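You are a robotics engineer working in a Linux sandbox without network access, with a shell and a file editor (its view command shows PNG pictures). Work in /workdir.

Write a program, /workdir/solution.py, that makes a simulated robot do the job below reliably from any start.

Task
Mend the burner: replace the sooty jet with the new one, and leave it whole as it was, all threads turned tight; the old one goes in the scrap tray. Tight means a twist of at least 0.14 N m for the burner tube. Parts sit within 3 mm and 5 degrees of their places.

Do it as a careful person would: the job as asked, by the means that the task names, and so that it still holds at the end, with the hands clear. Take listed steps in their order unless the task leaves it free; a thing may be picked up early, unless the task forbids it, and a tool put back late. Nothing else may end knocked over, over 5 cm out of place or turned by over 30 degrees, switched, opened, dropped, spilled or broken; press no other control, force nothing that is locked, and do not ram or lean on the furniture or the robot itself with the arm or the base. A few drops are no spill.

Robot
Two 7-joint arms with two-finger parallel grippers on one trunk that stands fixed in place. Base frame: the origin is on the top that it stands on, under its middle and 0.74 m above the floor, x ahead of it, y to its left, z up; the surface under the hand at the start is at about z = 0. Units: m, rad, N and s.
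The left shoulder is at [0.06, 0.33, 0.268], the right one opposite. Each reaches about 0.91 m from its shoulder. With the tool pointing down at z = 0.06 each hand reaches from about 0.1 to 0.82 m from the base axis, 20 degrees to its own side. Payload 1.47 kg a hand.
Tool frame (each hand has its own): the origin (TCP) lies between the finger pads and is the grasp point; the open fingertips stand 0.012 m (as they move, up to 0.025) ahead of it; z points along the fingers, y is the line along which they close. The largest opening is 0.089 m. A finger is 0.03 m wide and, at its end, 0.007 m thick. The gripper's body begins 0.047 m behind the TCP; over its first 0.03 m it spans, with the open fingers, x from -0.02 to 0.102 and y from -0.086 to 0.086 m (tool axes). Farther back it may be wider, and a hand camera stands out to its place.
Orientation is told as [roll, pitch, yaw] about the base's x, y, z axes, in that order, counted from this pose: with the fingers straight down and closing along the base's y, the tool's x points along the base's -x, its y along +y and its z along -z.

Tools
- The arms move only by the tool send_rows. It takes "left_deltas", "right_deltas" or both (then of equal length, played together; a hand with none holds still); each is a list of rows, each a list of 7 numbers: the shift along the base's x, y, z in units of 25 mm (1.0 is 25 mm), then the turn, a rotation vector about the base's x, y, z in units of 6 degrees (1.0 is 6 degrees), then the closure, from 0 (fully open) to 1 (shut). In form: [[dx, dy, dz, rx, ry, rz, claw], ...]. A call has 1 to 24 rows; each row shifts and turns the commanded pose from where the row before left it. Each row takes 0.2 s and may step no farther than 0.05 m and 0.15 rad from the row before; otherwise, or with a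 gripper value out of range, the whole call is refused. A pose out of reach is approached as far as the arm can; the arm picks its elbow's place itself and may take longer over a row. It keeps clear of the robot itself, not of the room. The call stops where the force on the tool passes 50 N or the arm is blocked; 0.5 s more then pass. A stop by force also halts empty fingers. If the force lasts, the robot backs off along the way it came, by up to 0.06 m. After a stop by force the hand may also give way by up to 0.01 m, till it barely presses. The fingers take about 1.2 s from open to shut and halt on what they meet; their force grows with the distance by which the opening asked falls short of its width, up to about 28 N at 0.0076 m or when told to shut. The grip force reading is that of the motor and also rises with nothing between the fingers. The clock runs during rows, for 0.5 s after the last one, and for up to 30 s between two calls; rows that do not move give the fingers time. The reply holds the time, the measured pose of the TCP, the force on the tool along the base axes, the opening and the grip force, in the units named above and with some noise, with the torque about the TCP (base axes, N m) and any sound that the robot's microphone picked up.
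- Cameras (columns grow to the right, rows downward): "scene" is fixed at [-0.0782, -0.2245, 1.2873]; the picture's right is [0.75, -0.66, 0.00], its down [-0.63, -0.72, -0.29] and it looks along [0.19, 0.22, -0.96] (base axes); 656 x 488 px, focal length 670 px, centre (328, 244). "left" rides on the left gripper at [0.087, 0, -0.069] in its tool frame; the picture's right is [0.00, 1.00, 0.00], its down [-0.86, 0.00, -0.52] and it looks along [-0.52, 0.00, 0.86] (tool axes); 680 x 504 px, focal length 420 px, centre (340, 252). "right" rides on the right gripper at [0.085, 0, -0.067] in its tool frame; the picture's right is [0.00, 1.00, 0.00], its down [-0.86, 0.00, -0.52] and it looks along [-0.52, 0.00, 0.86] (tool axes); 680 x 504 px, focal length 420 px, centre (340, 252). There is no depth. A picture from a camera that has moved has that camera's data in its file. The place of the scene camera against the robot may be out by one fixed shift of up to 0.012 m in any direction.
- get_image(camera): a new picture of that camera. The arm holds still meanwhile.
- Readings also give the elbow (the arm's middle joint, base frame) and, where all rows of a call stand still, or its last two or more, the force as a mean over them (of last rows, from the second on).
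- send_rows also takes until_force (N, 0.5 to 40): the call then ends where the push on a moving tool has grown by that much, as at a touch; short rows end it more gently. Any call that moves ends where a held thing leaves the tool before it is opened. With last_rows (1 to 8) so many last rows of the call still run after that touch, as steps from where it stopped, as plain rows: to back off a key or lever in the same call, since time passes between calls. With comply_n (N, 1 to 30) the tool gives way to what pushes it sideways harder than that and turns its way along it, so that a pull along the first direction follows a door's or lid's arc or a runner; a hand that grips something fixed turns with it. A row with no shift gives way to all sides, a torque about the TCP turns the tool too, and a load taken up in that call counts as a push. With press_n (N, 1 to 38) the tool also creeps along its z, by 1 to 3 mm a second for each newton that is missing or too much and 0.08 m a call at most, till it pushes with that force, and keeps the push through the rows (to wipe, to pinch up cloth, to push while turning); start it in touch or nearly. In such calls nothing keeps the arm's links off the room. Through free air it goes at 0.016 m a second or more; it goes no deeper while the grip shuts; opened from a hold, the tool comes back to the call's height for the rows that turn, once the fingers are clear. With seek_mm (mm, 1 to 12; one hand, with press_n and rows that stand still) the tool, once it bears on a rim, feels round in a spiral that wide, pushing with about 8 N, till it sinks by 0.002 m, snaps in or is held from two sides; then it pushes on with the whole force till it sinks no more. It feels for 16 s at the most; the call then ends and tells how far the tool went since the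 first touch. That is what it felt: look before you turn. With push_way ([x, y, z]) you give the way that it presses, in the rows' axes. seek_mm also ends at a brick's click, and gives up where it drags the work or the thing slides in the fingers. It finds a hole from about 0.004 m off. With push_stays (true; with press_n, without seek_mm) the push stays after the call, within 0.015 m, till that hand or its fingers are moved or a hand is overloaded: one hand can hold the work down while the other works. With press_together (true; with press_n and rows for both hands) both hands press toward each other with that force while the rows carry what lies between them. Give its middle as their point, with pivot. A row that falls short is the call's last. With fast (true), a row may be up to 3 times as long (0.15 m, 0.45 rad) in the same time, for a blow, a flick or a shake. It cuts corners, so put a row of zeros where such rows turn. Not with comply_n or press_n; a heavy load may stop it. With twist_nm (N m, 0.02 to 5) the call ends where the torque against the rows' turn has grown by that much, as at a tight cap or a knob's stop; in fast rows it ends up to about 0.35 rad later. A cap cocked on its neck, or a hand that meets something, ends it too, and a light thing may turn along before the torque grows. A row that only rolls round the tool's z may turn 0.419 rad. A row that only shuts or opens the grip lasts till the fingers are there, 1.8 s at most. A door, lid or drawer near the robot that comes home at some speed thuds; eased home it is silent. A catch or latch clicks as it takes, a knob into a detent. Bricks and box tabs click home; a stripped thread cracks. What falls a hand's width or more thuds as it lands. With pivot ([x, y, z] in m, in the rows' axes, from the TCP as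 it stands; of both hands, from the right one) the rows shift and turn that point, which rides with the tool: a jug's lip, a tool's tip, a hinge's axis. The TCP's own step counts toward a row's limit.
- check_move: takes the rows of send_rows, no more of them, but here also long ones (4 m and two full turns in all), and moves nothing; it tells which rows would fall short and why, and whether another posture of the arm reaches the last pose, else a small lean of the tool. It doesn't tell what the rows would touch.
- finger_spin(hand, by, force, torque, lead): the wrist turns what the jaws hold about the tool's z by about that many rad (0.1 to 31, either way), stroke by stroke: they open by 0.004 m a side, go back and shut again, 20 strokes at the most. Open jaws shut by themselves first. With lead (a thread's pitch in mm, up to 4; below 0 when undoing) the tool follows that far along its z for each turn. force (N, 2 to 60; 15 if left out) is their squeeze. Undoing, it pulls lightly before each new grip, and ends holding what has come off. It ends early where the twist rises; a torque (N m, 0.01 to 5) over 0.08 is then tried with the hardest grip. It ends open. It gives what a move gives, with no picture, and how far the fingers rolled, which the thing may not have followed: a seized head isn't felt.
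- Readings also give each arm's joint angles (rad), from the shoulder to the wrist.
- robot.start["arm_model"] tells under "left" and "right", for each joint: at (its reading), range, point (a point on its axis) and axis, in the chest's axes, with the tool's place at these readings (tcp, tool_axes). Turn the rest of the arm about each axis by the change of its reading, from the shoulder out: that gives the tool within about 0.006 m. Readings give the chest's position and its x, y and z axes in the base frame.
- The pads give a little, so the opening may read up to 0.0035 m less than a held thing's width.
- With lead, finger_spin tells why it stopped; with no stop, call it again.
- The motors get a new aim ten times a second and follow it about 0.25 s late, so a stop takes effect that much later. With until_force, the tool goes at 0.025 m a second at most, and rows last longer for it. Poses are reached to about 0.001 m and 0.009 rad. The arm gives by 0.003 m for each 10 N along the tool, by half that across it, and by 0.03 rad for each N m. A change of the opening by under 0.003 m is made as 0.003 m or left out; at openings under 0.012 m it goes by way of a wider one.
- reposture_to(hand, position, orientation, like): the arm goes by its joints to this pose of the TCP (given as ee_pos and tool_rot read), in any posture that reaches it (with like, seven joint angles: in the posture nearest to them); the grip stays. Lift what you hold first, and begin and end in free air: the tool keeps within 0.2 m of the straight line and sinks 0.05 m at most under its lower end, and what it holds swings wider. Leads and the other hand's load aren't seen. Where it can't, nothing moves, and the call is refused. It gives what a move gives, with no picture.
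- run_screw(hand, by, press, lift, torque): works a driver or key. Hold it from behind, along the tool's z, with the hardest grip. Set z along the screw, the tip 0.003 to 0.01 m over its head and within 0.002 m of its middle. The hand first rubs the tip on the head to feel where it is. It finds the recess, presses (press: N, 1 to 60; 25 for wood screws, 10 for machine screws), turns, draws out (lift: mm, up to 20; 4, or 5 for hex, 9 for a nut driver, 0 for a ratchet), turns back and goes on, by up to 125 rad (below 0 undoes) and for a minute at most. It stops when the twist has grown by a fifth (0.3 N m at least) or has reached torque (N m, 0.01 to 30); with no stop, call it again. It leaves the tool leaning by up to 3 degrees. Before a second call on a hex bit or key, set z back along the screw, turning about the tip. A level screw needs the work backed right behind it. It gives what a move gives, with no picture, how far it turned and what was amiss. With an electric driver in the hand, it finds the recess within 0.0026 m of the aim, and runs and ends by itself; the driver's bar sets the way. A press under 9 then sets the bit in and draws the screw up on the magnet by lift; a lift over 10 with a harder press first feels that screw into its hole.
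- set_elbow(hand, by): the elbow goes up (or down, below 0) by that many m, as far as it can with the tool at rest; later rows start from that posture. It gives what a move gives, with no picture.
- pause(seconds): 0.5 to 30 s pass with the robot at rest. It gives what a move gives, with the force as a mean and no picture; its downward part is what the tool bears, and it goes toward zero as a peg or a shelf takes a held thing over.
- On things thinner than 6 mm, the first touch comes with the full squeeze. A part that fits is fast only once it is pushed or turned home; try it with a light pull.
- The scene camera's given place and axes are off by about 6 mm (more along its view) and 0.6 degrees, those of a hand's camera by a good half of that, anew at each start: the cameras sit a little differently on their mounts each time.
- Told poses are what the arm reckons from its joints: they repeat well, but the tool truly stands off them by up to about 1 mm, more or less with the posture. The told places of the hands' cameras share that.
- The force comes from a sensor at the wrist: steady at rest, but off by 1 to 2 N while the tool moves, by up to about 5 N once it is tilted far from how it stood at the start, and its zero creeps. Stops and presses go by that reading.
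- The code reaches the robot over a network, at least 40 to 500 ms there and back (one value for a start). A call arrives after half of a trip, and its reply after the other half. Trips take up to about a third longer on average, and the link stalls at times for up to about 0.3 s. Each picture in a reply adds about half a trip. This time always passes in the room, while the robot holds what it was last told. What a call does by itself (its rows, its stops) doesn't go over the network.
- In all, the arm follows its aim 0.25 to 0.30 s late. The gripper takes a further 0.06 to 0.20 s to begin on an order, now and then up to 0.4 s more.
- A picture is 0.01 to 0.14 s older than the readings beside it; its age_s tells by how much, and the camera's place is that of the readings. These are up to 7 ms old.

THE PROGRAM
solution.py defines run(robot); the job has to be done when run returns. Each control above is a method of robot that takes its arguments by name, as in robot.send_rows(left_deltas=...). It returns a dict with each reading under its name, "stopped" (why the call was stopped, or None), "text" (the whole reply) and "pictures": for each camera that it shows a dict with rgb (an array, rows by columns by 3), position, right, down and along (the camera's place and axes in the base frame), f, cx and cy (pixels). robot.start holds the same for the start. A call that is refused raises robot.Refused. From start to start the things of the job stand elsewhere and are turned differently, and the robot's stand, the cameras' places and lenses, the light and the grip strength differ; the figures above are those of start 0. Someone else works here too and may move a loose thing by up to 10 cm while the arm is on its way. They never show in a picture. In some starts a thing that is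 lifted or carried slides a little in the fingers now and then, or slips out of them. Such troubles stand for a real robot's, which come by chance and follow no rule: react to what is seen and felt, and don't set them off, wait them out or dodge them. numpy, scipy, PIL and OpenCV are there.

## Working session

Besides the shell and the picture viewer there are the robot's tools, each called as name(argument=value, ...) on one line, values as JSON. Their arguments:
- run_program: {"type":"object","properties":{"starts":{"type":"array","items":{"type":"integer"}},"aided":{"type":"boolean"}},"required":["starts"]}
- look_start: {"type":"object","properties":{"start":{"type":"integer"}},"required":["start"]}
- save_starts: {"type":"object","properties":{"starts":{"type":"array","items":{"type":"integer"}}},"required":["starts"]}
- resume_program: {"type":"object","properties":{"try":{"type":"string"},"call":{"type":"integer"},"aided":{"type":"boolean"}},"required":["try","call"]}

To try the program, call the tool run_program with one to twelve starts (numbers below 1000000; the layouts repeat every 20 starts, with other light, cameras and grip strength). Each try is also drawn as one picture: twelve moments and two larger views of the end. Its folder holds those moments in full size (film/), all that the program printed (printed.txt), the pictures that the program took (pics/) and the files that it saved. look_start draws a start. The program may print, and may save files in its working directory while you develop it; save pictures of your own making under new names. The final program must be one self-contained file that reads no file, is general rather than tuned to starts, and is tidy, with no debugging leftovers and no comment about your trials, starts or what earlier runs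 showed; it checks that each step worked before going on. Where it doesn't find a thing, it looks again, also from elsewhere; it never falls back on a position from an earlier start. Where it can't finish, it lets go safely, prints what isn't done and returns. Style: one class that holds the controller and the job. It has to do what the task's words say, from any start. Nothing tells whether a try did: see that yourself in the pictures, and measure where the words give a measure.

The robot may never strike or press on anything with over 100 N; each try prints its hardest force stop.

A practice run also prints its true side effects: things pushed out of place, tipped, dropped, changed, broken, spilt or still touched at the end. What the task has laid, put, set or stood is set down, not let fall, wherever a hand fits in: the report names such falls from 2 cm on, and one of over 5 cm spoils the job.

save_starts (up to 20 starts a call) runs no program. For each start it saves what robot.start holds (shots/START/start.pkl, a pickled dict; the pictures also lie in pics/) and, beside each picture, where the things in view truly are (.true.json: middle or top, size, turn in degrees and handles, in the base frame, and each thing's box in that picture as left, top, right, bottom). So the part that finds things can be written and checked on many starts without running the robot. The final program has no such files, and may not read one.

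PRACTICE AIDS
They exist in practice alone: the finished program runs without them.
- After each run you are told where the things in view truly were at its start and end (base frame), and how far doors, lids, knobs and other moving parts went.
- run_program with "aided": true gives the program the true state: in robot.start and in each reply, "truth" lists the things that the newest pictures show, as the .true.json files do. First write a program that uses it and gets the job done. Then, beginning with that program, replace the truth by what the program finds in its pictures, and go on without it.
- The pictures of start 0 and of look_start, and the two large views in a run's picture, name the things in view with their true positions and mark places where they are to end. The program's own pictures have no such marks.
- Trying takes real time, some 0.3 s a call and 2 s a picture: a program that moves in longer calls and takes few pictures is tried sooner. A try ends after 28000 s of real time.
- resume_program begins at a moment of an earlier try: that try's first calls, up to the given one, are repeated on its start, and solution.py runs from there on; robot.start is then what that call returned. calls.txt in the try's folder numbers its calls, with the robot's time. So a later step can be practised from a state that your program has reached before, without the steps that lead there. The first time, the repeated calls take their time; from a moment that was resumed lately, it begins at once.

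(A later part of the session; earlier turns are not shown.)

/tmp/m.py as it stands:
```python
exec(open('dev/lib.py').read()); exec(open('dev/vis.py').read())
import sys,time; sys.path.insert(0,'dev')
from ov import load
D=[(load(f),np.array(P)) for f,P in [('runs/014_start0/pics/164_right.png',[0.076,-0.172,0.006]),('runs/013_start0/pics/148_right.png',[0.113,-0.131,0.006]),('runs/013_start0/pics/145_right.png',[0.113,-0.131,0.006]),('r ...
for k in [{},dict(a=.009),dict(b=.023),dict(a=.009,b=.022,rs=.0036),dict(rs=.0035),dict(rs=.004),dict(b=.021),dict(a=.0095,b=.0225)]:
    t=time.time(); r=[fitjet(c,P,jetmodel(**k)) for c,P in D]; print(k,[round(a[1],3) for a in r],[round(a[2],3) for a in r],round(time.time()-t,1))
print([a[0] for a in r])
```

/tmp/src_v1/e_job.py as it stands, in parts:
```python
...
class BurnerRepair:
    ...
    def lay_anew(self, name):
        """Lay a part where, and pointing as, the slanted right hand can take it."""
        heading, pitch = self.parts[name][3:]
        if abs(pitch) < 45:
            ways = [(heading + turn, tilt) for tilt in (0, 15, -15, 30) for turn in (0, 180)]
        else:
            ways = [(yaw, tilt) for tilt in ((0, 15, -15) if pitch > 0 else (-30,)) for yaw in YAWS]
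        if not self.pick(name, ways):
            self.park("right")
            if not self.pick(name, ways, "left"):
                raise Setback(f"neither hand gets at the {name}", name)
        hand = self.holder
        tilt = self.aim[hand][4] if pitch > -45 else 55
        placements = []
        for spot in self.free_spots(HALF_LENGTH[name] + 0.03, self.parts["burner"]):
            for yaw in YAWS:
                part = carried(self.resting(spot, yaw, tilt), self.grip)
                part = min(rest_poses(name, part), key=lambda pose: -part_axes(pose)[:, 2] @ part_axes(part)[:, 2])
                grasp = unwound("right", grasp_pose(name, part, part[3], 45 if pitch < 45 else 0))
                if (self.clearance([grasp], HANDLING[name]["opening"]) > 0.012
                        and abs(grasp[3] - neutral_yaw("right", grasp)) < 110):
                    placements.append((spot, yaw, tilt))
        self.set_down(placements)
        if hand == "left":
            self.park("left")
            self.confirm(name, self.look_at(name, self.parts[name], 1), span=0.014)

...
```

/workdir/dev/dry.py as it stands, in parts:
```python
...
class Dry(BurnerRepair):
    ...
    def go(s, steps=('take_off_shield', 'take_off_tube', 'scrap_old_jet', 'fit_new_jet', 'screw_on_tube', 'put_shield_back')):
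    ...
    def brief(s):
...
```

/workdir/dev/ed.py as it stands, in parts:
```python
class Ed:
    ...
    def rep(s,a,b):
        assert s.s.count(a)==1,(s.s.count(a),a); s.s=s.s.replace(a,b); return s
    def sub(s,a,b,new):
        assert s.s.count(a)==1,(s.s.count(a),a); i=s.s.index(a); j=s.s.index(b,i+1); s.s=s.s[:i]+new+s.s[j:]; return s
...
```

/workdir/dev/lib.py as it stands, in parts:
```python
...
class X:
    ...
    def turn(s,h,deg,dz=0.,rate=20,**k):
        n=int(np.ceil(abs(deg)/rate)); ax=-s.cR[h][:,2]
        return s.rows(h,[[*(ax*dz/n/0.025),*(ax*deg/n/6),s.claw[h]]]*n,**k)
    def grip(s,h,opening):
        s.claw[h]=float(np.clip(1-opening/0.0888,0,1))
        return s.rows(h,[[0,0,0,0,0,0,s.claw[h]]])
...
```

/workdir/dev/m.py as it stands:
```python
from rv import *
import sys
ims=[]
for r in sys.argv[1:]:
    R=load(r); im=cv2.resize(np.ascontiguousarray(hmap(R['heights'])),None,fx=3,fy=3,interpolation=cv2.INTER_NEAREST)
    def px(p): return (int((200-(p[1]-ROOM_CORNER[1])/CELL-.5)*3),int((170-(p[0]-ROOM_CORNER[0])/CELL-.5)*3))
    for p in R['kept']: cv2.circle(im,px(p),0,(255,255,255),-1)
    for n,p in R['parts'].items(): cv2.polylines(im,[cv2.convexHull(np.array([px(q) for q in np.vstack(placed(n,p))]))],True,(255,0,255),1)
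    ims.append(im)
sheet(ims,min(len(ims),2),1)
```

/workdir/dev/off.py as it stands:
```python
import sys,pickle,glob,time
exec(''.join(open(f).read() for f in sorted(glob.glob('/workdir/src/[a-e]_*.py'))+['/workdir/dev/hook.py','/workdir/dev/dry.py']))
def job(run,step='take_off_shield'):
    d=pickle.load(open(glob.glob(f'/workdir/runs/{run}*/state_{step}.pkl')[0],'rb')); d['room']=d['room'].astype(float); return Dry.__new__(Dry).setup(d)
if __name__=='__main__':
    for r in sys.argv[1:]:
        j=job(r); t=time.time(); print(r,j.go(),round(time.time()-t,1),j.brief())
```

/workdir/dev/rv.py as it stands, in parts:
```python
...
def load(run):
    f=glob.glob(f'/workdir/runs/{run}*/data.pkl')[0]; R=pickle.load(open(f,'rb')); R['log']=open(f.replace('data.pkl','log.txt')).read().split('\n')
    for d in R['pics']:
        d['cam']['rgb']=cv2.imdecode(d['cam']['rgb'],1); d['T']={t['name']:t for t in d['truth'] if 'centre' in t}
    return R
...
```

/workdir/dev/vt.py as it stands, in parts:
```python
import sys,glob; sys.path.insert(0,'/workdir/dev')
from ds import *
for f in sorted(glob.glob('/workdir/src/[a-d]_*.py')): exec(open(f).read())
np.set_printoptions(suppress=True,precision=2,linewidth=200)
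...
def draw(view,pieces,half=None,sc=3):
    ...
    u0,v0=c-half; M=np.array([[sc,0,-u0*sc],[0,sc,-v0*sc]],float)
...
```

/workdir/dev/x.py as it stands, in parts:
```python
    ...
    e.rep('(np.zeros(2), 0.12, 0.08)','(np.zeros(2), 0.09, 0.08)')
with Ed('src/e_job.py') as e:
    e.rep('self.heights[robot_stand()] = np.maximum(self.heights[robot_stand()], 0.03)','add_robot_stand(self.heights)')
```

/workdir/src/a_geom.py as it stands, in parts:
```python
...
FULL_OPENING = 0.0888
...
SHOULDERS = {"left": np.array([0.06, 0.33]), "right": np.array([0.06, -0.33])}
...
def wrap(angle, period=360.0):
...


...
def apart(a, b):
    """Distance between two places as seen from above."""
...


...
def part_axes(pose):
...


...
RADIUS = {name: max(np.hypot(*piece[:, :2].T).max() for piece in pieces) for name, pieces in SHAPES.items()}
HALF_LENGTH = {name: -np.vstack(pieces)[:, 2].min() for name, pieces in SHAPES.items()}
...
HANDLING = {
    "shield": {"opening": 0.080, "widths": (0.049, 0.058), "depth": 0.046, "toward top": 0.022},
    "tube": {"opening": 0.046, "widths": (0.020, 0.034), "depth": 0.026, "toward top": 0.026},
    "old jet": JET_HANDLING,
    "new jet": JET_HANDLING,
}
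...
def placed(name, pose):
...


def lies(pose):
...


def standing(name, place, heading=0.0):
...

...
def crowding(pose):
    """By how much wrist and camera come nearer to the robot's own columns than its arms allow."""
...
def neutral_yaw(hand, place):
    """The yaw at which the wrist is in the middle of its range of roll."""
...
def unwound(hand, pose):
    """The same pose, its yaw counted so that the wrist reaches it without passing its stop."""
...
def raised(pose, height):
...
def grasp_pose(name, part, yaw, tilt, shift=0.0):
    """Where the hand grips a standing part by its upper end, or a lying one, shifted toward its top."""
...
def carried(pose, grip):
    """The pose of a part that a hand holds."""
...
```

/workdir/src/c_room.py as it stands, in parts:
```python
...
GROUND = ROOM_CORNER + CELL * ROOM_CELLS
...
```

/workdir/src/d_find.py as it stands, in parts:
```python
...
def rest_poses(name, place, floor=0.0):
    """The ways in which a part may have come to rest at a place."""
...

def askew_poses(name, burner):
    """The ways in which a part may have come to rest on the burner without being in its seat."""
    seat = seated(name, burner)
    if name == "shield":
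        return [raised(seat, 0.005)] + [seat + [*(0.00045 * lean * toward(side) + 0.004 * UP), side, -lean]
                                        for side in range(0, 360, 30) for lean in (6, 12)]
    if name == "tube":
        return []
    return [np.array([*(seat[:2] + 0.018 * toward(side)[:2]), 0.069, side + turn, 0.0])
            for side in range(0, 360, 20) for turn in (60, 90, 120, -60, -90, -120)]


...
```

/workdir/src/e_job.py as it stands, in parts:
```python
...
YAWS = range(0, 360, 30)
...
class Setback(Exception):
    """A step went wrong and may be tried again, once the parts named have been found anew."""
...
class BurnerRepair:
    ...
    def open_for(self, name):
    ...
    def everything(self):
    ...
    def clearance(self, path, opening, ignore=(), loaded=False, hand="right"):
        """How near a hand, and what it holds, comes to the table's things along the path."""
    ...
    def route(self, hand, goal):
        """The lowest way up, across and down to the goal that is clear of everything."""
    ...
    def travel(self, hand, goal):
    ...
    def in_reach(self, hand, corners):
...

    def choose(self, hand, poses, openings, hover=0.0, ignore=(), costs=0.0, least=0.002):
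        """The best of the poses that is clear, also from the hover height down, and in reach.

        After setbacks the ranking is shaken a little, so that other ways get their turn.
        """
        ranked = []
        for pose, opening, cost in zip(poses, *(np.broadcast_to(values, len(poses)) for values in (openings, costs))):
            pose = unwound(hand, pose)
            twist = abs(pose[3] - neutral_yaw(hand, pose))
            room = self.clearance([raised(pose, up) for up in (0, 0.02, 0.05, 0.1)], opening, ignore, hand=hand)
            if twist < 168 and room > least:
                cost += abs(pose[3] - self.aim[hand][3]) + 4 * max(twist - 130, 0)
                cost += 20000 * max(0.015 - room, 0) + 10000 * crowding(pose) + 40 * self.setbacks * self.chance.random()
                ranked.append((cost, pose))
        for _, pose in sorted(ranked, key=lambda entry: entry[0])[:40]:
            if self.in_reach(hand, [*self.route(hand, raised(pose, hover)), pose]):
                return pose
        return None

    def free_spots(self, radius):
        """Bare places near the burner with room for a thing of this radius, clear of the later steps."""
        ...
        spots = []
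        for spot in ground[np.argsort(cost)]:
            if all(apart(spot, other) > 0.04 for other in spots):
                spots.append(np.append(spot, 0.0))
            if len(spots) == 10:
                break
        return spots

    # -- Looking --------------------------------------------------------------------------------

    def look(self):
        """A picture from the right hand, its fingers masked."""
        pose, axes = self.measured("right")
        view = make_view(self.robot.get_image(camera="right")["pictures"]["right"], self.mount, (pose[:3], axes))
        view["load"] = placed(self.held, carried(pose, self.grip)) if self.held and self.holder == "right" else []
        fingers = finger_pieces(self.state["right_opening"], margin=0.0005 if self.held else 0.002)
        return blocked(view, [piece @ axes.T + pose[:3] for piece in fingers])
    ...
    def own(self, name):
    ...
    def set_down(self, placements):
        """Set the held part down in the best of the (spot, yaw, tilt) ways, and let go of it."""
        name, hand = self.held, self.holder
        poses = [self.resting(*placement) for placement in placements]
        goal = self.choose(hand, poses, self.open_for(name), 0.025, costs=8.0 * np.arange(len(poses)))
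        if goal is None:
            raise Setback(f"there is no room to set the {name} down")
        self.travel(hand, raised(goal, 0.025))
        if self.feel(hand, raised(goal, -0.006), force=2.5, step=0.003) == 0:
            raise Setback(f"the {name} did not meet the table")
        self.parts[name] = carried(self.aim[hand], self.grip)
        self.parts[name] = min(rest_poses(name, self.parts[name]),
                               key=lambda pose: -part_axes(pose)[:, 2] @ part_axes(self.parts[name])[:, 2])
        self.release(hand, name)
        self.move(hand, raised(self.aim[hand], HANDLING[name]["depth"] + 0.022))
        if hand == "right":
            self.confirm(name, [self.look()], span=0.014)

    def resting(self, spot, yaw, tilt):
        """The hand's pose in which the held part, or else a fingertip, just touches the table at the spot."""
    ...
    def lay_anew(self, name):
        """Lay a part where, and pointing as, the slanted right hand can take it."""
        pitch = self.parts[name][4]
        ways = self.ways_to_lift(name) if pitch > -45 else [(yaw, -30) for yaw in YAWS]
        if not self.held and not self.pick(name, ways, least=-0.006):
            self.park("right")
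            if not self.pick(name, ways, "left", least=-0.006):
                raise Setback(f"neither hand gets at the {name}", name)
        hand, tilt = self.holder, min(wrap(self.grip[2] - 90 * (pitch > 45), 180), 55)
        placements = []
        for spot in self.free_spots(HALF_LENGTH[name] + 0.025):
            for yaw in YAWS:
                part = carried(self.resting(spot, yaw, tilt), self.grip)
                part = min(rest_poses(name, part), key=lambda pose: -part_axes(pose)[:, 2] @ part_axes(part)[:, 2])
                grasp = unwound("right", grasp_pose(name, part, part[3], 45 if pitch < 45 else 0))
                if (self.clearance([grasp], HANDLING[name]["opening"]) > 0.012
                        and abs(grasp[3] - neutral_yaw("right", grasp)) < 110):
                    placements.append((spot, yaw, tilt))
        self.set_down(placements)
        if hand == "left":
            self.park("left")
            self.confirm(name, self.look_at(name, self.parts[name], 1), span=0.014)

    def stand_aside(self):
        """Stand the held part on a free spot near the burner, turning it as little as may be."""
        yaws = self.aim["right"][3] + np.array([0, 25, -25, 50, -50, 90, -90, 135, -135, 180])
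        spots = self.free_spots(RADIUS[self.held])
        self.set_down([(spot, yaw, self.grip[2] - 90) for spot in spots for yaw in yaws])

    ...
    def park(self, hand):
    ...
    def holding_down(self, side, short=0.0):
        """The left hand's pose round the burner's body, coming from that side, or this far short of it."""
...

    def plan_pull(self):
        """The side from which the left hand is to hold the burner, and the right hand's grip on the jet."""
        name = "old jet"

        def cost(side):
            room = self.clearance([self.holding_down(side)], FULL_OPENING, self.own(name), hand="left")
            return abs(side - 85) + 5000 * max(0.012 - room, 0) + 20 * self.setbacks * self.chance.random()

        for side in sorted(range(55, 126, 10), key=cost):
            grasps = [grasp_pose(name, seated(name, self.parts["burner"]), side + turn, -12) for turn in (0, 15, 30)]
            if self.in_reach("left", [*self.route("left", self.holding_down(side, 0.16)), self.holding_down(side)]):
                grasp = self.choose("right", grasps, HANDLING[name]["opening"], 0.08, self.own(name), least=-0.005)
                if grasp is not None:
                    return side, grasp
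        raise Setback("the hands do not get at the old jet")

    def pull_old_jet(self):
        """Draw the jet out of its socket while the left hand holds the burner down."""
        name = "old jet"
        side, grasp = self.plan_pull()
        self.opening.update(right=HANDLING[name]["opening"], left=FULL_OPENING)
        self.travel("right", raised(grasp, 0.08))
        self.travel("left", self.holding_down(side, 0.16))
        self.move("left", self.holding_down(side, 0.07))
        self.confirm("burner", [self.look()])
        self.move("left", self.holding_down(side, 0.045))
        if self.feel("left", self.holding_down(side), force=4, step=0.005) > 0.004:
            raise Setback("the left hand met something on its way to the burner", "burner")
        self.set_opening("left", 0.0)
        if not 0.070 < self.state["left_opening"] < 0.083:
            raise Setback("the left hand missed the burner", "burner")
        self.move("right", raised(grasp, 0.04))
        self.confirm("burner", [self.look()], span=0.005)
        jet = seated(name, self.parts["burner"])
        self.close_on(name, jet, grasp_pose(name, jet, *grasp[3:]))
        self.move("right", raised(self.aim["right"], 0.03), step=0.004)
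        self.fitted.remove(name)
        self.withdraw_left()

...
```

```bash
cd /workdir; for s in 120 121 122 123 126 127; do echo $s; cat runs/040_start$s/dry.txt; done; cd dev; python m.py 040_start120 040_start121 040_start123 040_start126 040_start127 040_start122; cat rv.py
```

```text
120
FAIL fit_new_jet: there is no room to set the new jet down
| pick(284,45,-29,0)84 set_(185,-0,11,0)23 | pick(284,45,-132,0)55 set_(395,150,136,0)25 | plan(286,40,-134,-12)31 scra(214,204,-134,0)24 | pick:None pick(111,-132,-46,-15)2 set_:None
121
FAIL fit_new_jet: there is no room to set the new jet down
| pick(335,46,-24,0)74 set_(170,60,-44,0)42 | pick(335,46,-132,0)95 set_(185,-60,121,0)26 | plan(336,40,-138,-12)73 scra(265,206,-129,0)26 | pick:None pick(342,-48,-8,30)9 set_:None
122
FAIL scrap_old_jet: the hands do not get at the old jet
| pick(235,95,52,0)105 set_(170,30,22,0)7 | pick(235,95,-132,0)38 set_(260,-60,121,0)3 | x x x x x x x x
123
FAIL fit_new_jet: there is no room to set the new jet down
| pick(285,45,91,0)97 set_(185,0,81,0)23 | pick(285,45,-132,0)56 set_(170,60,27,0)23 | plan(285,40,-144,-12)29 scra(214,205,-134,0)18 | pick:None pick(329,-106,140,15)23 set_:None
126
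FAIL take_off_shield: the hand does not get at the shield
| x x x pick:None
127
FAIL take_off_shield: the hand does not get at the shield
| x x x x x x x x x x x pick:None
from vt import *
import glob,re
TN = {"shield": "wind shield", "tube": "burner tube", "old jet": "sooty jet", "new jet": "new jet", "burner": "bench burner", "tray": "scrap tray"}
def load(run):
    f=glob.glob(f'/workdir/runs/{run}*/data.pkl')[0]; R=pickle.load(open(f,'rb')); R['log']=open(f.replace('data.pkl','log.txt')).read().split('\n')
    for d in R['pics']:
        d['cam']['rgb']=cv2.imdecode(d['cam']['rgb'],1); d['T']={t['name']:t for t in d['truth'] if 'centre' in t}
    return R
def at(R,t): return min(R['pics'],key=lambda d:abs(d['t']-t))
def W(d,m=None): return blocked(make_view(d['cam'],d['mount'] if m is None else m,(d['pos'],d['rot'])),[b@d['rot'].T+d['pos'] for b in finger_pieces(d['opening'],0 if d['held'] else 0.002)])
def full(view,pieces,sc=1):
    im=np.clip(view['rgb']*140/np.median(view['rgb']),0,255).astype(np.uint8); im=cv2.resize(im,None,fx=sc,fy=sc,interpolation=cv2.INTER_CUBIC)
    if pieces:
        S,N=outline(view,pieces)
        for q in (project(view,station_points(S,pieces))+.5)*sc-.5: cv2.circle(im,tuple(int(round(a)) for a in q),1,(0,255,0),-1)
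    return im
```

View /workdir/dev/a.png

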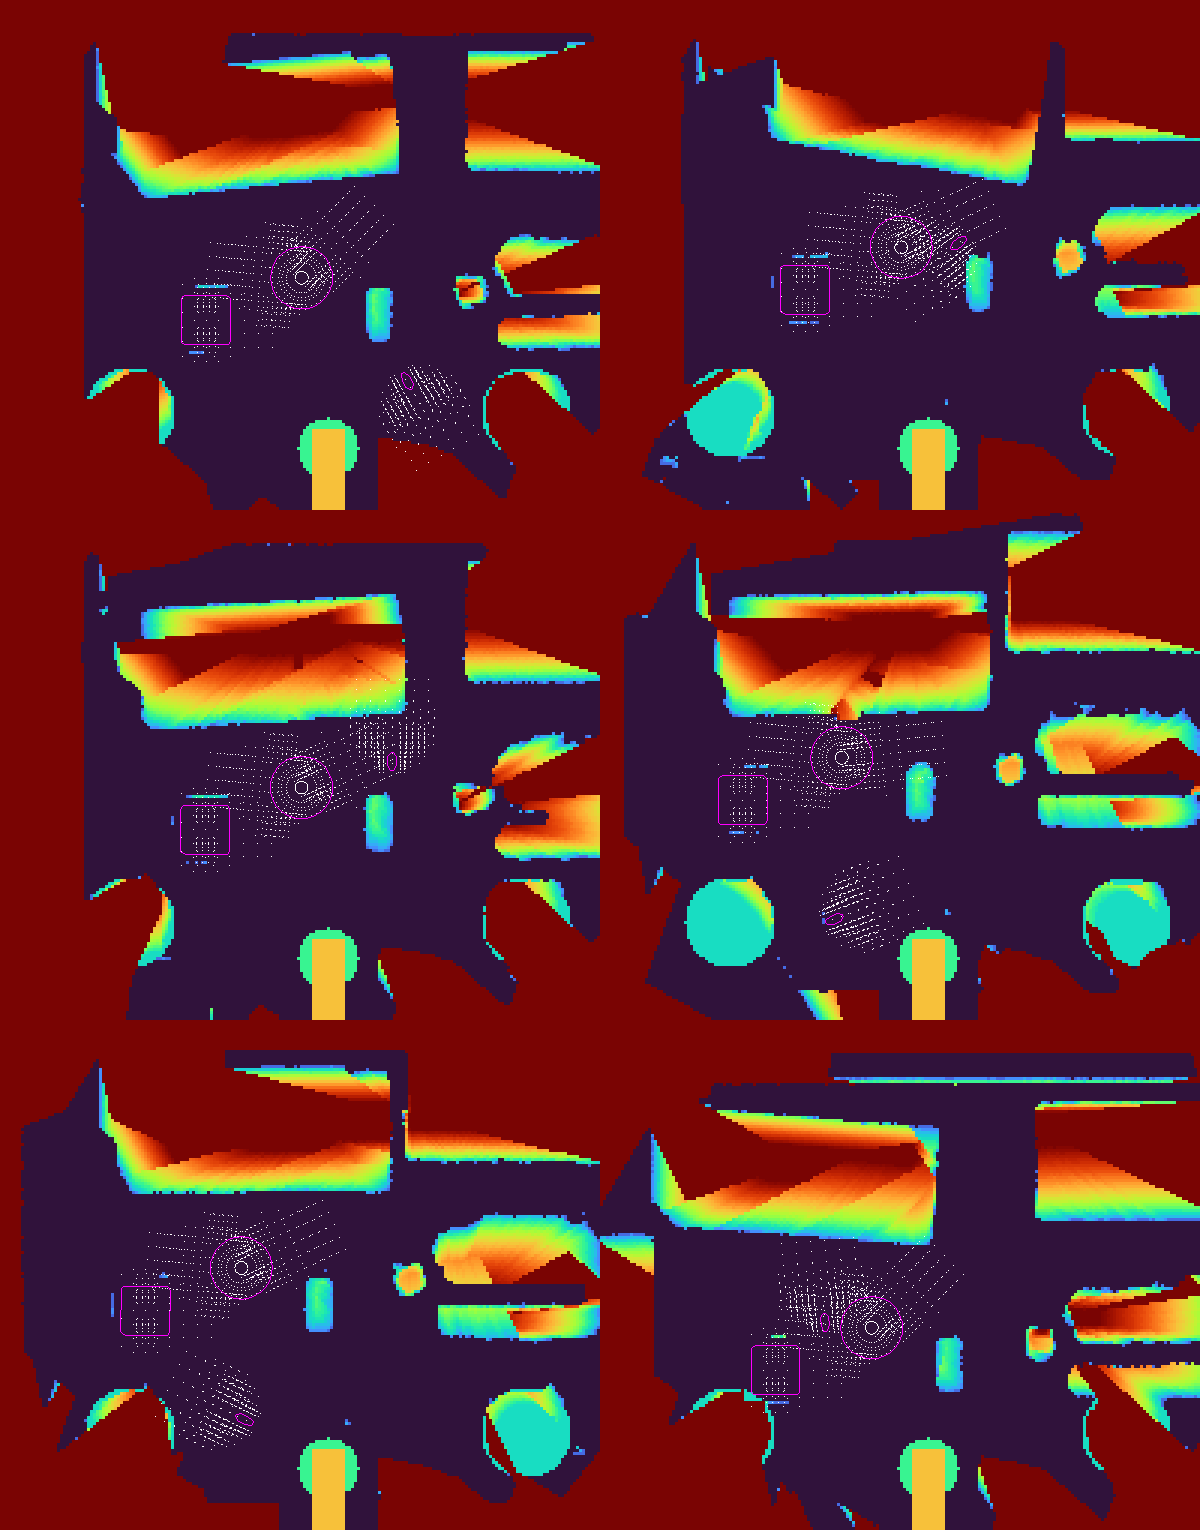

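```bash
cd /workdir/dev; cat > t15.py <<'E'
import pickle,sys,numpy as np
np.set_printoptions(suppress=True,precision=1)
for r in sys.argv[1:]:
    print(r)
    for w,h,p,t in pickle.load(open(f'/workdir/runs/{r}/dry.pkl','rb')):
        if w=='check' and 'every row' not in t: print(h,p*[1e3,1e3,1e3,1,1],t[:260].replace('\n',' '))
E
python t15.py 040_start126 040_start127 040_start122; tail -5 ../runs/040_start126/log.txt; tail -5 ../runs/040_start127/log.txt; tail -5 ../runs/040_start122/log.txt
```

```text
040_start126
right [334.5 144.4 135.9 360.    0. ] right hand would fall short: row 1, 2, 3, 4, 5, 6, 7, 8 (row 1: the arm would meet the other arm; short by 0.072 m and 0.0 rad; another posture of the arm reaches the last pose)
right [334.5 144.4 135.9 330.    0. ] right hand would fall short: row 1, 2, 3, 4, 5, 6, 7 (row 1: the arm would meet the other arm; short by 0.072 m and 0.0 rad; another posture of the arm reaches the last pose)
right [334.5 144.4 135.9 390.    0. ] right hand would fall short: row 1, 2, 3, 4, 5, 6, 7, 8, 9 (row 1: the arm would meet the other arm; short by 0.072 m and 0.0 rad; another posture of the arm reaches the last pose)
040_start127
right [334.2 145.2 135.9 240.    0. ] right hand would fall short: row 1, 2, 3, 4, 5, 6 (row 1: the arm would meet the other arm; short by 0.018 m and 0.0 rad; another posture of the arm reaches the last pose)
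right [334.2 145.2 135.9 210.    0. ] right hand would fall short: row 1, 2, 3, 4, 5, 6 (row 1: the arm would meet the other arm; short by 0.018 m and 0.0 rad; another posture of the arm reaches the last pose)
right [334.2 145.2 135.9 270.    0. ] right hand would fall short: row 1, 2, 3, 4, 5, 6, 7 (row 1: the arm would meet the other arm; short by 0.018 m and 0.0 rad; another posture of the arm reaches the last pose)
right [334.2 145.2 135.9 180.    0. ] right hand would fall short: row 1, 2, 3, 4, 5, 6, 7, 8 (row 1: the arm would meet the other arm; short by 0.018 m and 0.0 rad; another posture of the arm reaches the last pose)
right [334.2 145.2 135.9 300.    0. ] right hand would fall short: row 1, 2, 3, 4, 5, 6, 7 (row 1: the arm would meet the other arm; short by 0.018 m and 0.0 rad; another posture of the arm reaches the last pose)
right [334.2 145.2 135.9 150.    0. ] right hand would fall short: row 1, 2, 3, 4, 5, 6, 7, 8 (row 1: the arm would meet the other arm; short by 0.018 m and 0.0 rad; another posture of the arm reaches the last pose)
right [334.2 145.2 135.9 330.    0. ] right hand would fall short: row 1, 2, 3, 4, 5, 6, 7, 8 (row 1: the arm would meet the other arm; short by 0.018 m and 0.0 rad; another posture of the arm reaches the last pose)
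right [334.2 145.2 135.9 360.    0. ] right hand would fall short: row 1, 2, 3, 4, 5, 6, 7, 8, 9 (row 1: the arm would meet the other arm; short by 0.018 m and 0.0 rad; another posture of the arm reaches the last pose)
right [334.2 145.2 135.9 120.    0. ] right hand would fall short: row 1, 2, 3, 4, 5, 6, 7, 8, 9 (row 1: the arm would meet the other arm; short by 0.018 m and 0.0 rad; another posture of the arm reaches the last pose)
right [334.2 145.2 135.9 390.    0. ] right hand would fall short: row 1, 2, 3, 4, 5, 6, 7, 8, 9 (row 1: the arm would meet the other arm; short by 0.018 m and 0.0 rad; another posture of the arm reaches the last pose)
right [334.2 145.2 135.9  90.    0. ] right hand would fall short: row 1, 2, 3, 4, 5, 6, 7, 8, 9 (row 1: the arm would meet the other arm; short by 0.018 m and 0.0 rad; another posture of the arm reaches the last pose)
040_start122
left [238.  102.   62.7 245.  -42. ] left hand would fall short: row 3, 4, 5, 6 (row 3: the arm would meet the other arm; short by 0.024 m and 0.035 rad; no clear posture reaches the last pose from here; it does with the tool turned by [0.087, 0.175, -0.175] rad about the base axes)
left [239.3 101.3  62.7 235.  -42. ] left hand would fall short: row 3, 4, 5, 6 (row 3: the arm would meet the other arm; short by 0.031 m and 0.052 rad; no clear posture reaches the last pose from here; it does with the tool turned by [0.105, 0.157, -0.175] rad about the base axes)
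left [236.7 102.5  62.7 255.  -42. ] left hand would fall short: row 3, 4, 5, 6 (row 3: the arm would meet the other arm; short by 0.015 m and 0.017 rad; no clear posture reaches the last pose from here; it does with the tool turned by [0.105, 0.384, -0.349] rad about the base axes)
left [235.3 102.7  62.7 265.  -42. ] left hand would fall short: row 3, 4, 5, 6 (row 3: the arm would meet the other arm; short by 0.006 m and 0.017 rad; no clear posture reaches the last pose from here; it does with the tool turned by [-0.524, 0.052, 0.0] rad about the base axes)
left [229.8 101.3  62.7 305.  -42. ] left hand would fall short: row 4, 5, 6 (row 4: the arm would meet the other arm; short by 0.096 m and 0.297 rad; no clear posture reaches the last pose from here; it does with the tool turned by [0.227, -0.314, 0.349] rad about the base axes)
left [231.1 102.   62.7 295.  -42. ] left hand would fall short: row 4, 5, 6 (row 4: the arm would meet the other arm; short by 0.102 m and 0.279 rad; no clear posture reaches the last pose from here)
left [233.8 102.7  62.7 275.  -42. ] left hand would fall short: row 4, 5, 6 (row 4: the arm would meet the other arm; short by 0.117 m and 0.262 rad; no clear posture reaches the last pose from here)
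left [232.4 102.5  62.7 285.  -42. ] left hand would fall short: row 4, 5, 6 (row 4: the arm would meet the other arm; short by 0.11 m and 0.262 rad; no clear posture reaches the last pose from here; it does with the tool turned by [0.052, -0.192, 0.175] rad about the base axes)
  68.8 check: right hand would fall short: row 1, 2, 3, 4 (row 1: the arm would meet the other arm; short by 0.015 m and 0.332 rad; no clear posture reaches the las
  68.8 check: right hand would fall short: row 1, 2, 3, 4, 5, 6, 7, 8 (row 1: the arm would meet the other arm; short by 0.012 m and 0.0 rad; no clear posture reach
  68.8 # brass new jet [ 65.6 156.8   6.  291.    0. ] q=0.81 err [-0.4 -1.2  0. ] y38 t90
  68.8 # find new jet [ 65.6 156.8   6.  291.    0. ] q=0.60 err [-0.4 -1.2  0. ] y38 t90
  68.8 ## take_off_shield call 71
  48.9 r n14  p=[ 78.9 139.1  55.7] r=[  -0.1    9.9 -119.9] F=[0.0, 0.3, -0.1] Tz=0.0 op=88.7 q7=46 
  48.9 pic 11
  48.9 # brass new jet [ 81.5 140.3   6.   64.3   0. ] q=0.89 err [-0.5 -0.7  0. ] y170 t90
  48.9 # find new jet [ 81.5 140.3   6.   64.3   0. ] q=0.46 err [-0.5 -0.7  0. ] y170 t90
  48.9 ## take_off_shield call 36
  52.4 r n12  p=[229.6 202.8 116.4] r=[  0.1   9.9 -60. ] F=[-0.1, 0.9, -0.1] Tz=0.01 op=88.8 q7=-34 
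  52.4 pic 11
  52.4 # brass new jet [244.  172.7   6.    5.    0. ] q=0.92 err [-1.  -0.3  0. ] y110 t90
  52.4 # find new jet [244.  172.7   6.    5.    0. ] q=0.59 err [-1.  -0.3  0. ] y110 t90
  52.4 ## take_off_shield call 32
```

```bash
cd /workdir/dev; tail -50 ../runs/040_start126/log.txt | cut -c1-220 | awk 'NR<12 || NR>44'; echo; tail -12 ../runs/040_start127/log.txt | cut -c1-220; ls ../runs/040_start127 ../runs/040_start127/film
```

```text
  45.7 # likely tray [264. 310.   9.  -0.  90.] 0.52; [252. 304.   9.  -1.  90.] 0.31;
  45.7 # peaks new jet [ 65. 155.] 0.59; [ 240. -300.] 0.26; [ 240. -260.] 0.24; [ 240. -220.] 0.24;
  45.7 ## look_at_new_jet call 26
  45.7 check: right hand would fall short: row 3, 4, 5 (row 3: the arm would meet the other arm; short by 0.079 m and 0.175 rad; no clear posture reaches the last p
  45.7 check: right hand would fall short: row 2, 3 (row 2: the arm would meet the other arm; short by 0.09 m and 0.14 rad; another posture of the arm reaches the l
  45.7 check: right hand would fall short: row 2, 3 (row 2: the arm would meet the other arm; short by 0.045 m and 0.122 rad; another posture of the arm reaches the
  45.7 check: right hand would fall short: row 2, 3, 4, 5 (row 2: the arm would meet the other arm; short by 0.055 m and 0.471 rad; another posture of the arm reach
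  45.7 check: right hand would fall short: row 2, 3 (row 2: the arm would meet the other arm; short by 0.091 m and 0.244 rad; another posture of the arm reaches the
  45.7 check: right hand would fall short: row 2, 3 (row 2: the arm would meet the other arm; short by 0.105 m and 0.157 rad; another posture of the arm reaches the
  45.7 check: right hand would fall short: row 2, 3 (row 2: the arm would meet the other arm; short by 0.054 m and 0.14 rad; another posture of the arm reaches the 
  45.7 check: right hand would fall short: row 2, 3 (row 2: the arm would meet the other arm; short by 0.113 m and 0.297 rad; another posture of the arm reaches the
  68.8 check: right hand would fall short: row 1, 2, 3, 4, 5, 6, 7, 8 (row 1: the arm would meet the other arm; short by 0.012 m and 0.0 rad; no clear posture reach
  68.8 check: right hand would fall short: row 1, 2, 3, 4 (row 1: the arm would meet the other arm; short by 0.015 m and 0.332 rad; no clear posture reaches the las
  68.8 check: right hand would fall short: row 1, 2, 3, 4, 5, 6, 7, 8 (row 1: the arm would meet the other arm; short by 0.012 m and 0.0 rad; no clear posture reach
  68.8 # brass new jet [ 65.6 156.8   6.  291.    0. ] q=0.81 err [-0.4 -1.2  0. ] y38 t90
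  68.8 # find new jet [ 65.6 156.8   6.  291.    0. ] q=0.60 err [-0.4 -1.2  0. ] y38 t90
  68.8 ## take_off_shield call 71

  35.5 ## look_at_new_jet call 26
  35.5 check: right hand would fall short: row 3, 4, 5 (row 3: the arm would meet the other arm; short by 0.062 m and 0.244 rad; another posture of the arm reaches 
  35.5 check: right hand would fall short: row 3, 4, 5 (row 3: the arm would meet the other arm; short by 0.082 m and 0.471 rad; another posture of the arm reaches 
  35.5 check: right hand would fall short: row 3, 4, 5 (row 3: the arm would meet the other arm; short by 0.075 m and 0.14 rad; no clear posture reaches the last po
  35.5 check: right hand would fall short: row 3, 4, 5 (row 3: the arm would meet the other arm; short by 0.092 m and 0.716 rad; another posture of the arm reaches 
  45.1 r n10  p=[106.8 123.9 117.1] r=[  0.1  10.1 149.8] F=[-0.1, 0.1, -0.1] Tz=0.0 op=88.7 q7=128 
  45.1 pic 10
  48.9 r n14  p=[ 78.9 139.1  55.7] r=[  -0.1    9.9 -119.9] F=[0.0, 0.3, -0.1] Tz=0.0 op=88.7 q7=46 
  48.9 pic 11
  48.9 # brass new jet [ 81.5 140.3   6.   64.3   0. ] q=0.89 err [-0.5 -0.7  0. ] y170 t90
  48.9 # find new jet [ 81.5 140.3   6.   64.3   0. ] q=0.46 err [-0.5 -0.7  0. ] y170 t90
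  48.9 ## take_off_shield call 36
../runs/040_start127:
calls.txt
data.pkl
dry.pkl
dry.txt
film
film.png
log.txt
pics
printed.txt
solution.py
state_look_at_new_jet.pkl
state_survey.pkl
state_take_off_shield.pkl

../runs/040_start127/film:
00_0s.png
01_7s.png
02_12s.png
03_12s.png
04_17s.png
05_23s.png
06_29s.png
07_35s.png
08_42s.png
09_42s.png
10_49s.png
11_51s.png
```

```bash
cd /workdir/dev; cat > t16.py <<'E'
from off import *
j=job(sys.argv[1]); print(j.go(), j.brief())
name='new jet'; hand, tilt = j.holder, min(wrap(j.grip[2], 180), 55); print(j.grip, tilt, j.parts)
for spot in j.free_spots(HALF_LENGTH[name] + 0.025):
    o=[]
    for yaw in YAWS:
        part = carried(j.resting(spot, yaw, tilt), j.grip)
        part = min(rest_poses(name, part), key=lambda pose: -part_axes(pose)[:, 2] @ part_axes(part)[:, 2])
        grasp = unwound("right", grasp_pose(name, part, part[3], 45))
        o.append(f"{j.clearance([grasp], HANDLING[name]['opening'])*1000:.0f}/{grasp[3] - neutral_yaw('right', grasp):.0f}")
    print(spot*1000,' '.join(o))
E
python t16.py 040_start120; python t16.py 040_start123
```

```text
FAIL fit_new_jet: there is no room to set the new jet down | pick(284,45,-29,0)84 set_(185,-0,11,0)23 | pick(284,45,-132,0)55 set_(395,150,136,0)25 | plan(286,40,-134,-12)31 scra(214,204,-134,0)24 | pick:None pick(111,-132,-46,-15)3 set_:None
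[  0.   0. -15.   0.] -15.0 {'burner': array([ 0.3,  0. ,  0. ,  0. , 90. ]), 'tray': array([ 0.2,  0.2,  0. , -0.1, 90. ]), 'new jet': array([  0.1,  -0.1,   0. , 209.7,   0. ]), 'shield': array([ 0.2,  0. ,  0.1,  0. , 90. ]), 'tube': array([ 0.4,  0.1,  0. ,  0. , 90. ]), 'old jet': array([ 0.2,  0.2,  0. ,  0. , 90. ])}
[ 320. -150.    0.] 15/146 -4/175 20/-155 9/-126 5/-96 3/-66 -5/-36 -17/-5 -27/26 -43/57 -26/87 -0/117
[ 350. -180.    0.] -11/153 -9/-177 10/-148 23/-119 22/-89 -3/-59 -13/-28 -27/3 -62/34 -73/64 -12/94 -27/124
[ 395. -180.    0.] -47/156 -38/-174 -31/-145 13/-115 36/-86 9/-55 -47/-25 -47/6 -43/37 -41/67 -33/97 -68/127
[ 365. -225.    0.] -43/162 3/-169 15/-140 18/-111 3/-81 -18/-50 -47/-20 -43/11 -77/42 -77/73 -13/103 -41/132
[ 440. -180.    0.] -53/159 -59/-172 -62/-142 -20/-113 3/-83 -8/-53 -53/-22 -38/9 -47/39 -23/70 -56/100 -81/129
[ 395. -255.    0.] -73/168 -24/-163 -10/-134 14/-104 -5/-74 -41/-44 -41/-13 -59/18 -68/49 -66/79 -34/109 -69/138
[125.  60.   0.] -23/101 -13/130 14/160 9/-171 25/-141 -5/-112 -27/-82 -53/-52 -22/-21 -23/10 -19/40 -19/71
[ 530. -180.    0.] -53/163 -36/-168 -77/-138 -76/-109 -47/-79 -26/-48 -16/-18 -37/13 -58/43 -70/73 -93/103 -62/133
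[ 230. -165.    0.] -13/137 -3/166 -3/-165 -3/-136 3/-106 3/-76 -23/-46 -53/-15 -55/16 -45/47 -47/78 -18/108
[ 575. -165.    0.] -97/163 -73/-168 -66/-138 -93/-109 -75/-79 -46/-48 -23/-18 -38/12 -68/43 -107/73 -100/103 -73/133
FAIL fit_new_jet: there is no room to set the new jet down | pick(285,45,91,0)97 set_(185,0,81,0)23 | pick(285,45,-132,0)56 set_(170,60,27,0)23 | plan(285,40,-144,-12)29 scra(214,205,-134,0)18 | pick:None pick(329,-106,140,15)23 set_:None
[-0.  0. 15.  0.] 15.0 {'burner': array([ 0.3,  0. ,  0. ,  0. , 90. ]), 'tray': array([ 0.2,  0.2,  0. , -0.4, 90. ]), 'new jet': array([ 0.3, -0.1,  0. , -0.3,  0. ]), 'shield': array([ 0.2,  0. ,  0.1,  0. , 90. ]), 'tube': array([ 0.2,  0.1,  0. ,  0. , 90. ]), 'old jet': array([ 0.2,  0.2,  0. ,  0. , 90. ])}
[ 380. -240.    0.] -62/165 -18/-166 -29/-137 9/-107 3/-77 -30/-47 -47/-16 -53/15 -81/45 -81/76 -18/106 -53/135
[125. -60.   0.] -23/105 -19/135 -19/164 -23/-167 -13/-138 -27/-108 -77/-78 -77/-48 -17/-17 -13/14 -3/45 -20/75
[ 215. -165.    0.] -12/135 -3/164 -3/-167 -3/-138 2/-109 -12/-79 -23/-49 -73/-17 -62/14 -57/45 -63/75 -38/105
[ 635. -165.    0.] -102/164 -102/-166 -73/-137 -68/-107 -72/-77 -55/-47 -23/-16 -52/14 -93/45 -121/75 -133/105 -122/135
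[ 125. -105.    0.] -0/108 -23/138 -15/167 -23/-164 -12/-135 -34/-106 -84/-76 -63/-45 -66/-14 -57/17 -32/48 -26/78
[110. 105.   0.] -8/98 -4/127 14/157 -40/-174 -7/-144 -30/-115 -22/-85 -24/-54 -23/-24 -11/7 -16/37 -16/68
[95. 60.  0.] -20/96 -4/126 -4/156 4/-175 9/-146 -27/-116 -27/-86 -47/-56 -43/-25 -22/5 -17/36 -18/66
[ 170. -165.    0.] -20/126 6/155 2/-176 3/-148 -10/-119 -53/-89 -47/-59 -102/-28 -88/4 -66/35 -43/66 -47/96
[ 125. -150.    0.] -38/112 14/142 2/170 2/-161 -17/-132 -77/-103 -93/-73 -66/-42 -79/-11 -108/21 -53/52 -59/83
[ 80. 135.   0.] -2/94 26/123 -19/153 -66/-178 -18/-148 -27/-119 -38/-89 -12/-58 -12/-28 -12/3 -1/33 2/63
```

```bash
cd /workdir; cat > dev/e1.py <<'E'
import sys; sys.path.insert(0,'dev')
from ed import Ed
with Ed('src/e_job.py') as e:
    e.sub('    def choose(self, hand, poses','    # -- Looking ---', '''    def reaches(self, hand, pose, hover=0.0):
        """Whether the hand can come down to the pose from the hover height, and leave it straight up."""
        return self.in_reach(hand, [*self.route(hand, raised(pose, hover)), pose, raised(pose, max(0.25 - pose[2], 0))])

    def rank(self, hand, poses, openings, ignore=(), costs=0.0, least=0.002):
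        """The numbers of the poses that are clear, also from above, the best first.

        After setbacks the ranking is shaken a little, so that other ways get their turn.
        """
        ranked = []
        for index, (opening, cost) in enumerate(np.broadcast(openings, costs + np.zeros(len(poses)))):
            pose = unwound(hand, poses[index])
            twist = abs(pose[3] - neutral_yaw(hand, pose))
            if twist < 168 and self.clearance([pose], opening, ignore, hand=hand) > least:
                room = self.clearance([raised(pose, up) for up in (0, 0.02, 0.05, 0.1)], opening, ignore, hand=hand)
                cost += abs(pose[3] - self.aim[hand][3]) + 4 * max(twist - 130, 0)
                cost += 20000 * max(0.015 - room, 0) + 10000 * crowding(pose) + 40 * self.setbacks * self.chance.random()
                if room > least:
                    ranked.append((cost, index))
        return [index for _, index in sorted(ranked)]

    def choose(self, hand, poses, openings, hover=0.0, ignore=(), costs=0.0, least=0.002):
        """The best of the poses that is clear and in reach."""
        for index in self.rank(hand, poses, openings, ignore, costs, least)[:40]:
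            if self.reaches(hand, unwound(hand, poses[index]), hover):
                return unwound(hand, poses[index])
        return None

    def free_spots(self, radius, count, avoided=()):
        """Bare places near the burner, away from the avoided points, with room for a thing of this radius."""
        ground = GROUND[::2, ::2].reshape(-1, 3)
        taken = [GROUND[self.heights > 0], *avoided] + [
            np.vstack([*placed(name, pose), pose[:3]]) for name, pose in self.everything().items() if name != self.held]
        room = cKDTree(np.vstack(taken)[:, :2]).query(ground[:, :2])[0] - radius
        ground, room = ground[room > 0.012, :2], room[room > 0.012]
        right, left, pole, burner = (np.linalg.norm(ground - place[:2], axis=1) for place in (
            SHOULDERS["right"], SHOULDERS["left"], np.zeros(2), self.parts["burner"]))
        cost = burner + 4 * np.maximum([0.03 - room, 0.27 - right, right - 0.6, 0.27 - left, 0.17 - pole], 0).sum(0)
        spots = []
        for spot in ground[np.argsort(cost)]:
            if len(spots) < count and all(apart(spot, other) > 0.028 for other in spots):
                spots.append(np.append(spot, 0.0))
        return spots

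''')
    e.rep('''        self.parts[name] = carried(self.aim[hand], self.grip)
        self.parts[name] = min(rest_poses(name, self.parts[name]),
                               key=lambda pose: -part_axes(pose)[:, 2] @ part_axes(self.parts[name])[:, 2])
''','''        self.parts[name] = settled(name, carried(self.aim[hand], self.grip))
''')
    e.sub('''        placements = []
        for spot in self.free_spots(HALF''','''        if hand == "left":
            self.park("left")
            self.confirm''','''        if hand == "left":
            self.park("left")
        self.set_down([self.place_to_lay(min(wrap(self.grip[2] - 90 * (pitch > 45), 180), 55))])
''')
    e.rep('''        hand, tilt = self.holder, min(wrap(self.grip[2] - 90 * (pitch > 45), 180), 55)
        if hand == "left":''','''        hand = self.holder
        if hand == "left":''')
    e.rep('''    def stand_aside(self):''','''    def place_to_lay(self, tilt):
        """A (spot, yaw, tilt) at which the held part can be set down such that the right hand can take it up."""
        name, hand = self.held, self.holder
        placements = [(spot, yaw, tilt) for spot in self.free_spots(HALF_LENGTH[name] + 0.008, 90) for yaw in YAWS]
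        poses = [unwound(hand, self.resting(*placement)) for placement in placements]
        parts = [settled(name, carried(pose, self.grip)) for pose in poses]
        grasps = [unwound("right", grasp_pose(name, part, part[3], 45 * lies(part))) for part in parts]
        costs = [0.3 * index + 3 * max(abs(grasp[3] - neutral_yaw("right", grasp)) - 80, 0)
                 for index, grasp in enumerate(grasps)]
        for index in self.rank("right", grasps, HANDLING[name]["opening"], costs=costs, least=0.005)[:60]:
            if (self.choose(hand, [poses[index]], self.open_for(name), 0.025) is not None
                    and self.reaches("right", grasps[index])):
                return placements[index]
        raise Setback(f"there is no room to lay the {name} anew")

    def stand_aside(self):''')
    e.rep('spots = self.free_spots(RADIUS[self.held])','spots = self.free_spots(RADIUS[self.held], 16, [self.kept_free])')
    e.sub('    def plan_pull(self)','        name = "old jet"\n\n        def cost','''    def get_over_old_jet(self):
        """Bring the right hand over the jet; returns the side from which the left one is to come, and the grip."""
''')
    e.sub('''            if self.in_reach("left", [*self.route("left", self.holding_down(side, 0.16))''','''        raise Setback("the hands do not get at the old jet")''','''            grasp = self.choose("right", grasps, HANDLING[name]["opening"], 0.08, self.own(name), least=-0.005)
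            if grasp is not None:
                self.travel("right", raised(grasp, 0.08))
                if self.in_reach("left", [*self.route("left", self.holding_down(side, 0.16)), self.holding_down(side)]):
                    return side, grasp
''')
    e.rep('''        side, grasp = self.plan_pull()
        self.opening.update(right=HANDLING[name]["opening"], left=FULL_OPENING)
        self.travel("right", raised(grasp, 0.08))
''','''        self.opening.update(right=HANDLING[name]["opening"], left=FULL_OPENING)
        side, grasp = self.get_over_old_jet()
''')
with Ed('src/d_find.py') as e:
    e.rep('''def askew_poses(''','''def settled(name, pose):
    """The pose that a part takes when it is let go of on the table."""
    if abs(pose[4]) > 45:
        return standing(name, pose, pose[3])
    return rest_poses(name, pose)[0] + [0, 0, 0, pose[3], 0]


def askew_poses(''')
E
cat dev/ed.py; python dev/e1.py; grep -n "def lay_anew" -A18 src/e_job.py
```

```text
class Ed:
    def __init__(s,f): s.f='/workdir/'+f; s.s=open(s.f).read()
    def rep(s,a,b):
        assert s.s.count(a)==1,(s.s.count(a),a); s.s=s.s.replace(a,b); return s
    def sub(s,a,b,new):
        assert s.s.count(a)==1,(s.s.count(a),a); i=s.s.index(a); j=s.s.index(b,i+1); s.s=s.s[:i]+new+s.s[j:]; return s
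    def __enter__(s): return s
    def __exit__(s,e,*a):
        if e is None: open(s.f,'w').write(s.s)
493:    def lay_anew(self, name):
494-        """Lay a part where, and pointing as, the slanted right hand can take it."""
495-        pitch = self.parts[name][4]
496-        ways = self.ways_to_lift(name) if pitch > -45 else [(yaw, -30) for yaw in YAWS]
497-        if not self.held and not self.pick(name, ways, least=-0.006):
498-            self.park("right")
499-            if not self.pick(name, ways, "left", least=-0.006):
500-                raise Setback(f"neither hand gets at the {name}", name)
501-        hand = self.holder
502-        if hand == "left":
503-            self.park("left")
504-        self.set_down([self.place_to_lay(min(wrap(self.grip[2] - 90 * (pitch > 45), 180), 55))])
505-        if hand == "left":
506-            self.park("left")
507-            self.confirm(name, self.look_at(name, self.parts[name], 1), span=0.014)
508-
509-    def place_to_lay(self, tilt):
510-        """A (spot, yaw, tilt) at which the held part can be set down such that the right hand can take it up."""
511-        name, hand = self.held, self.holder
```

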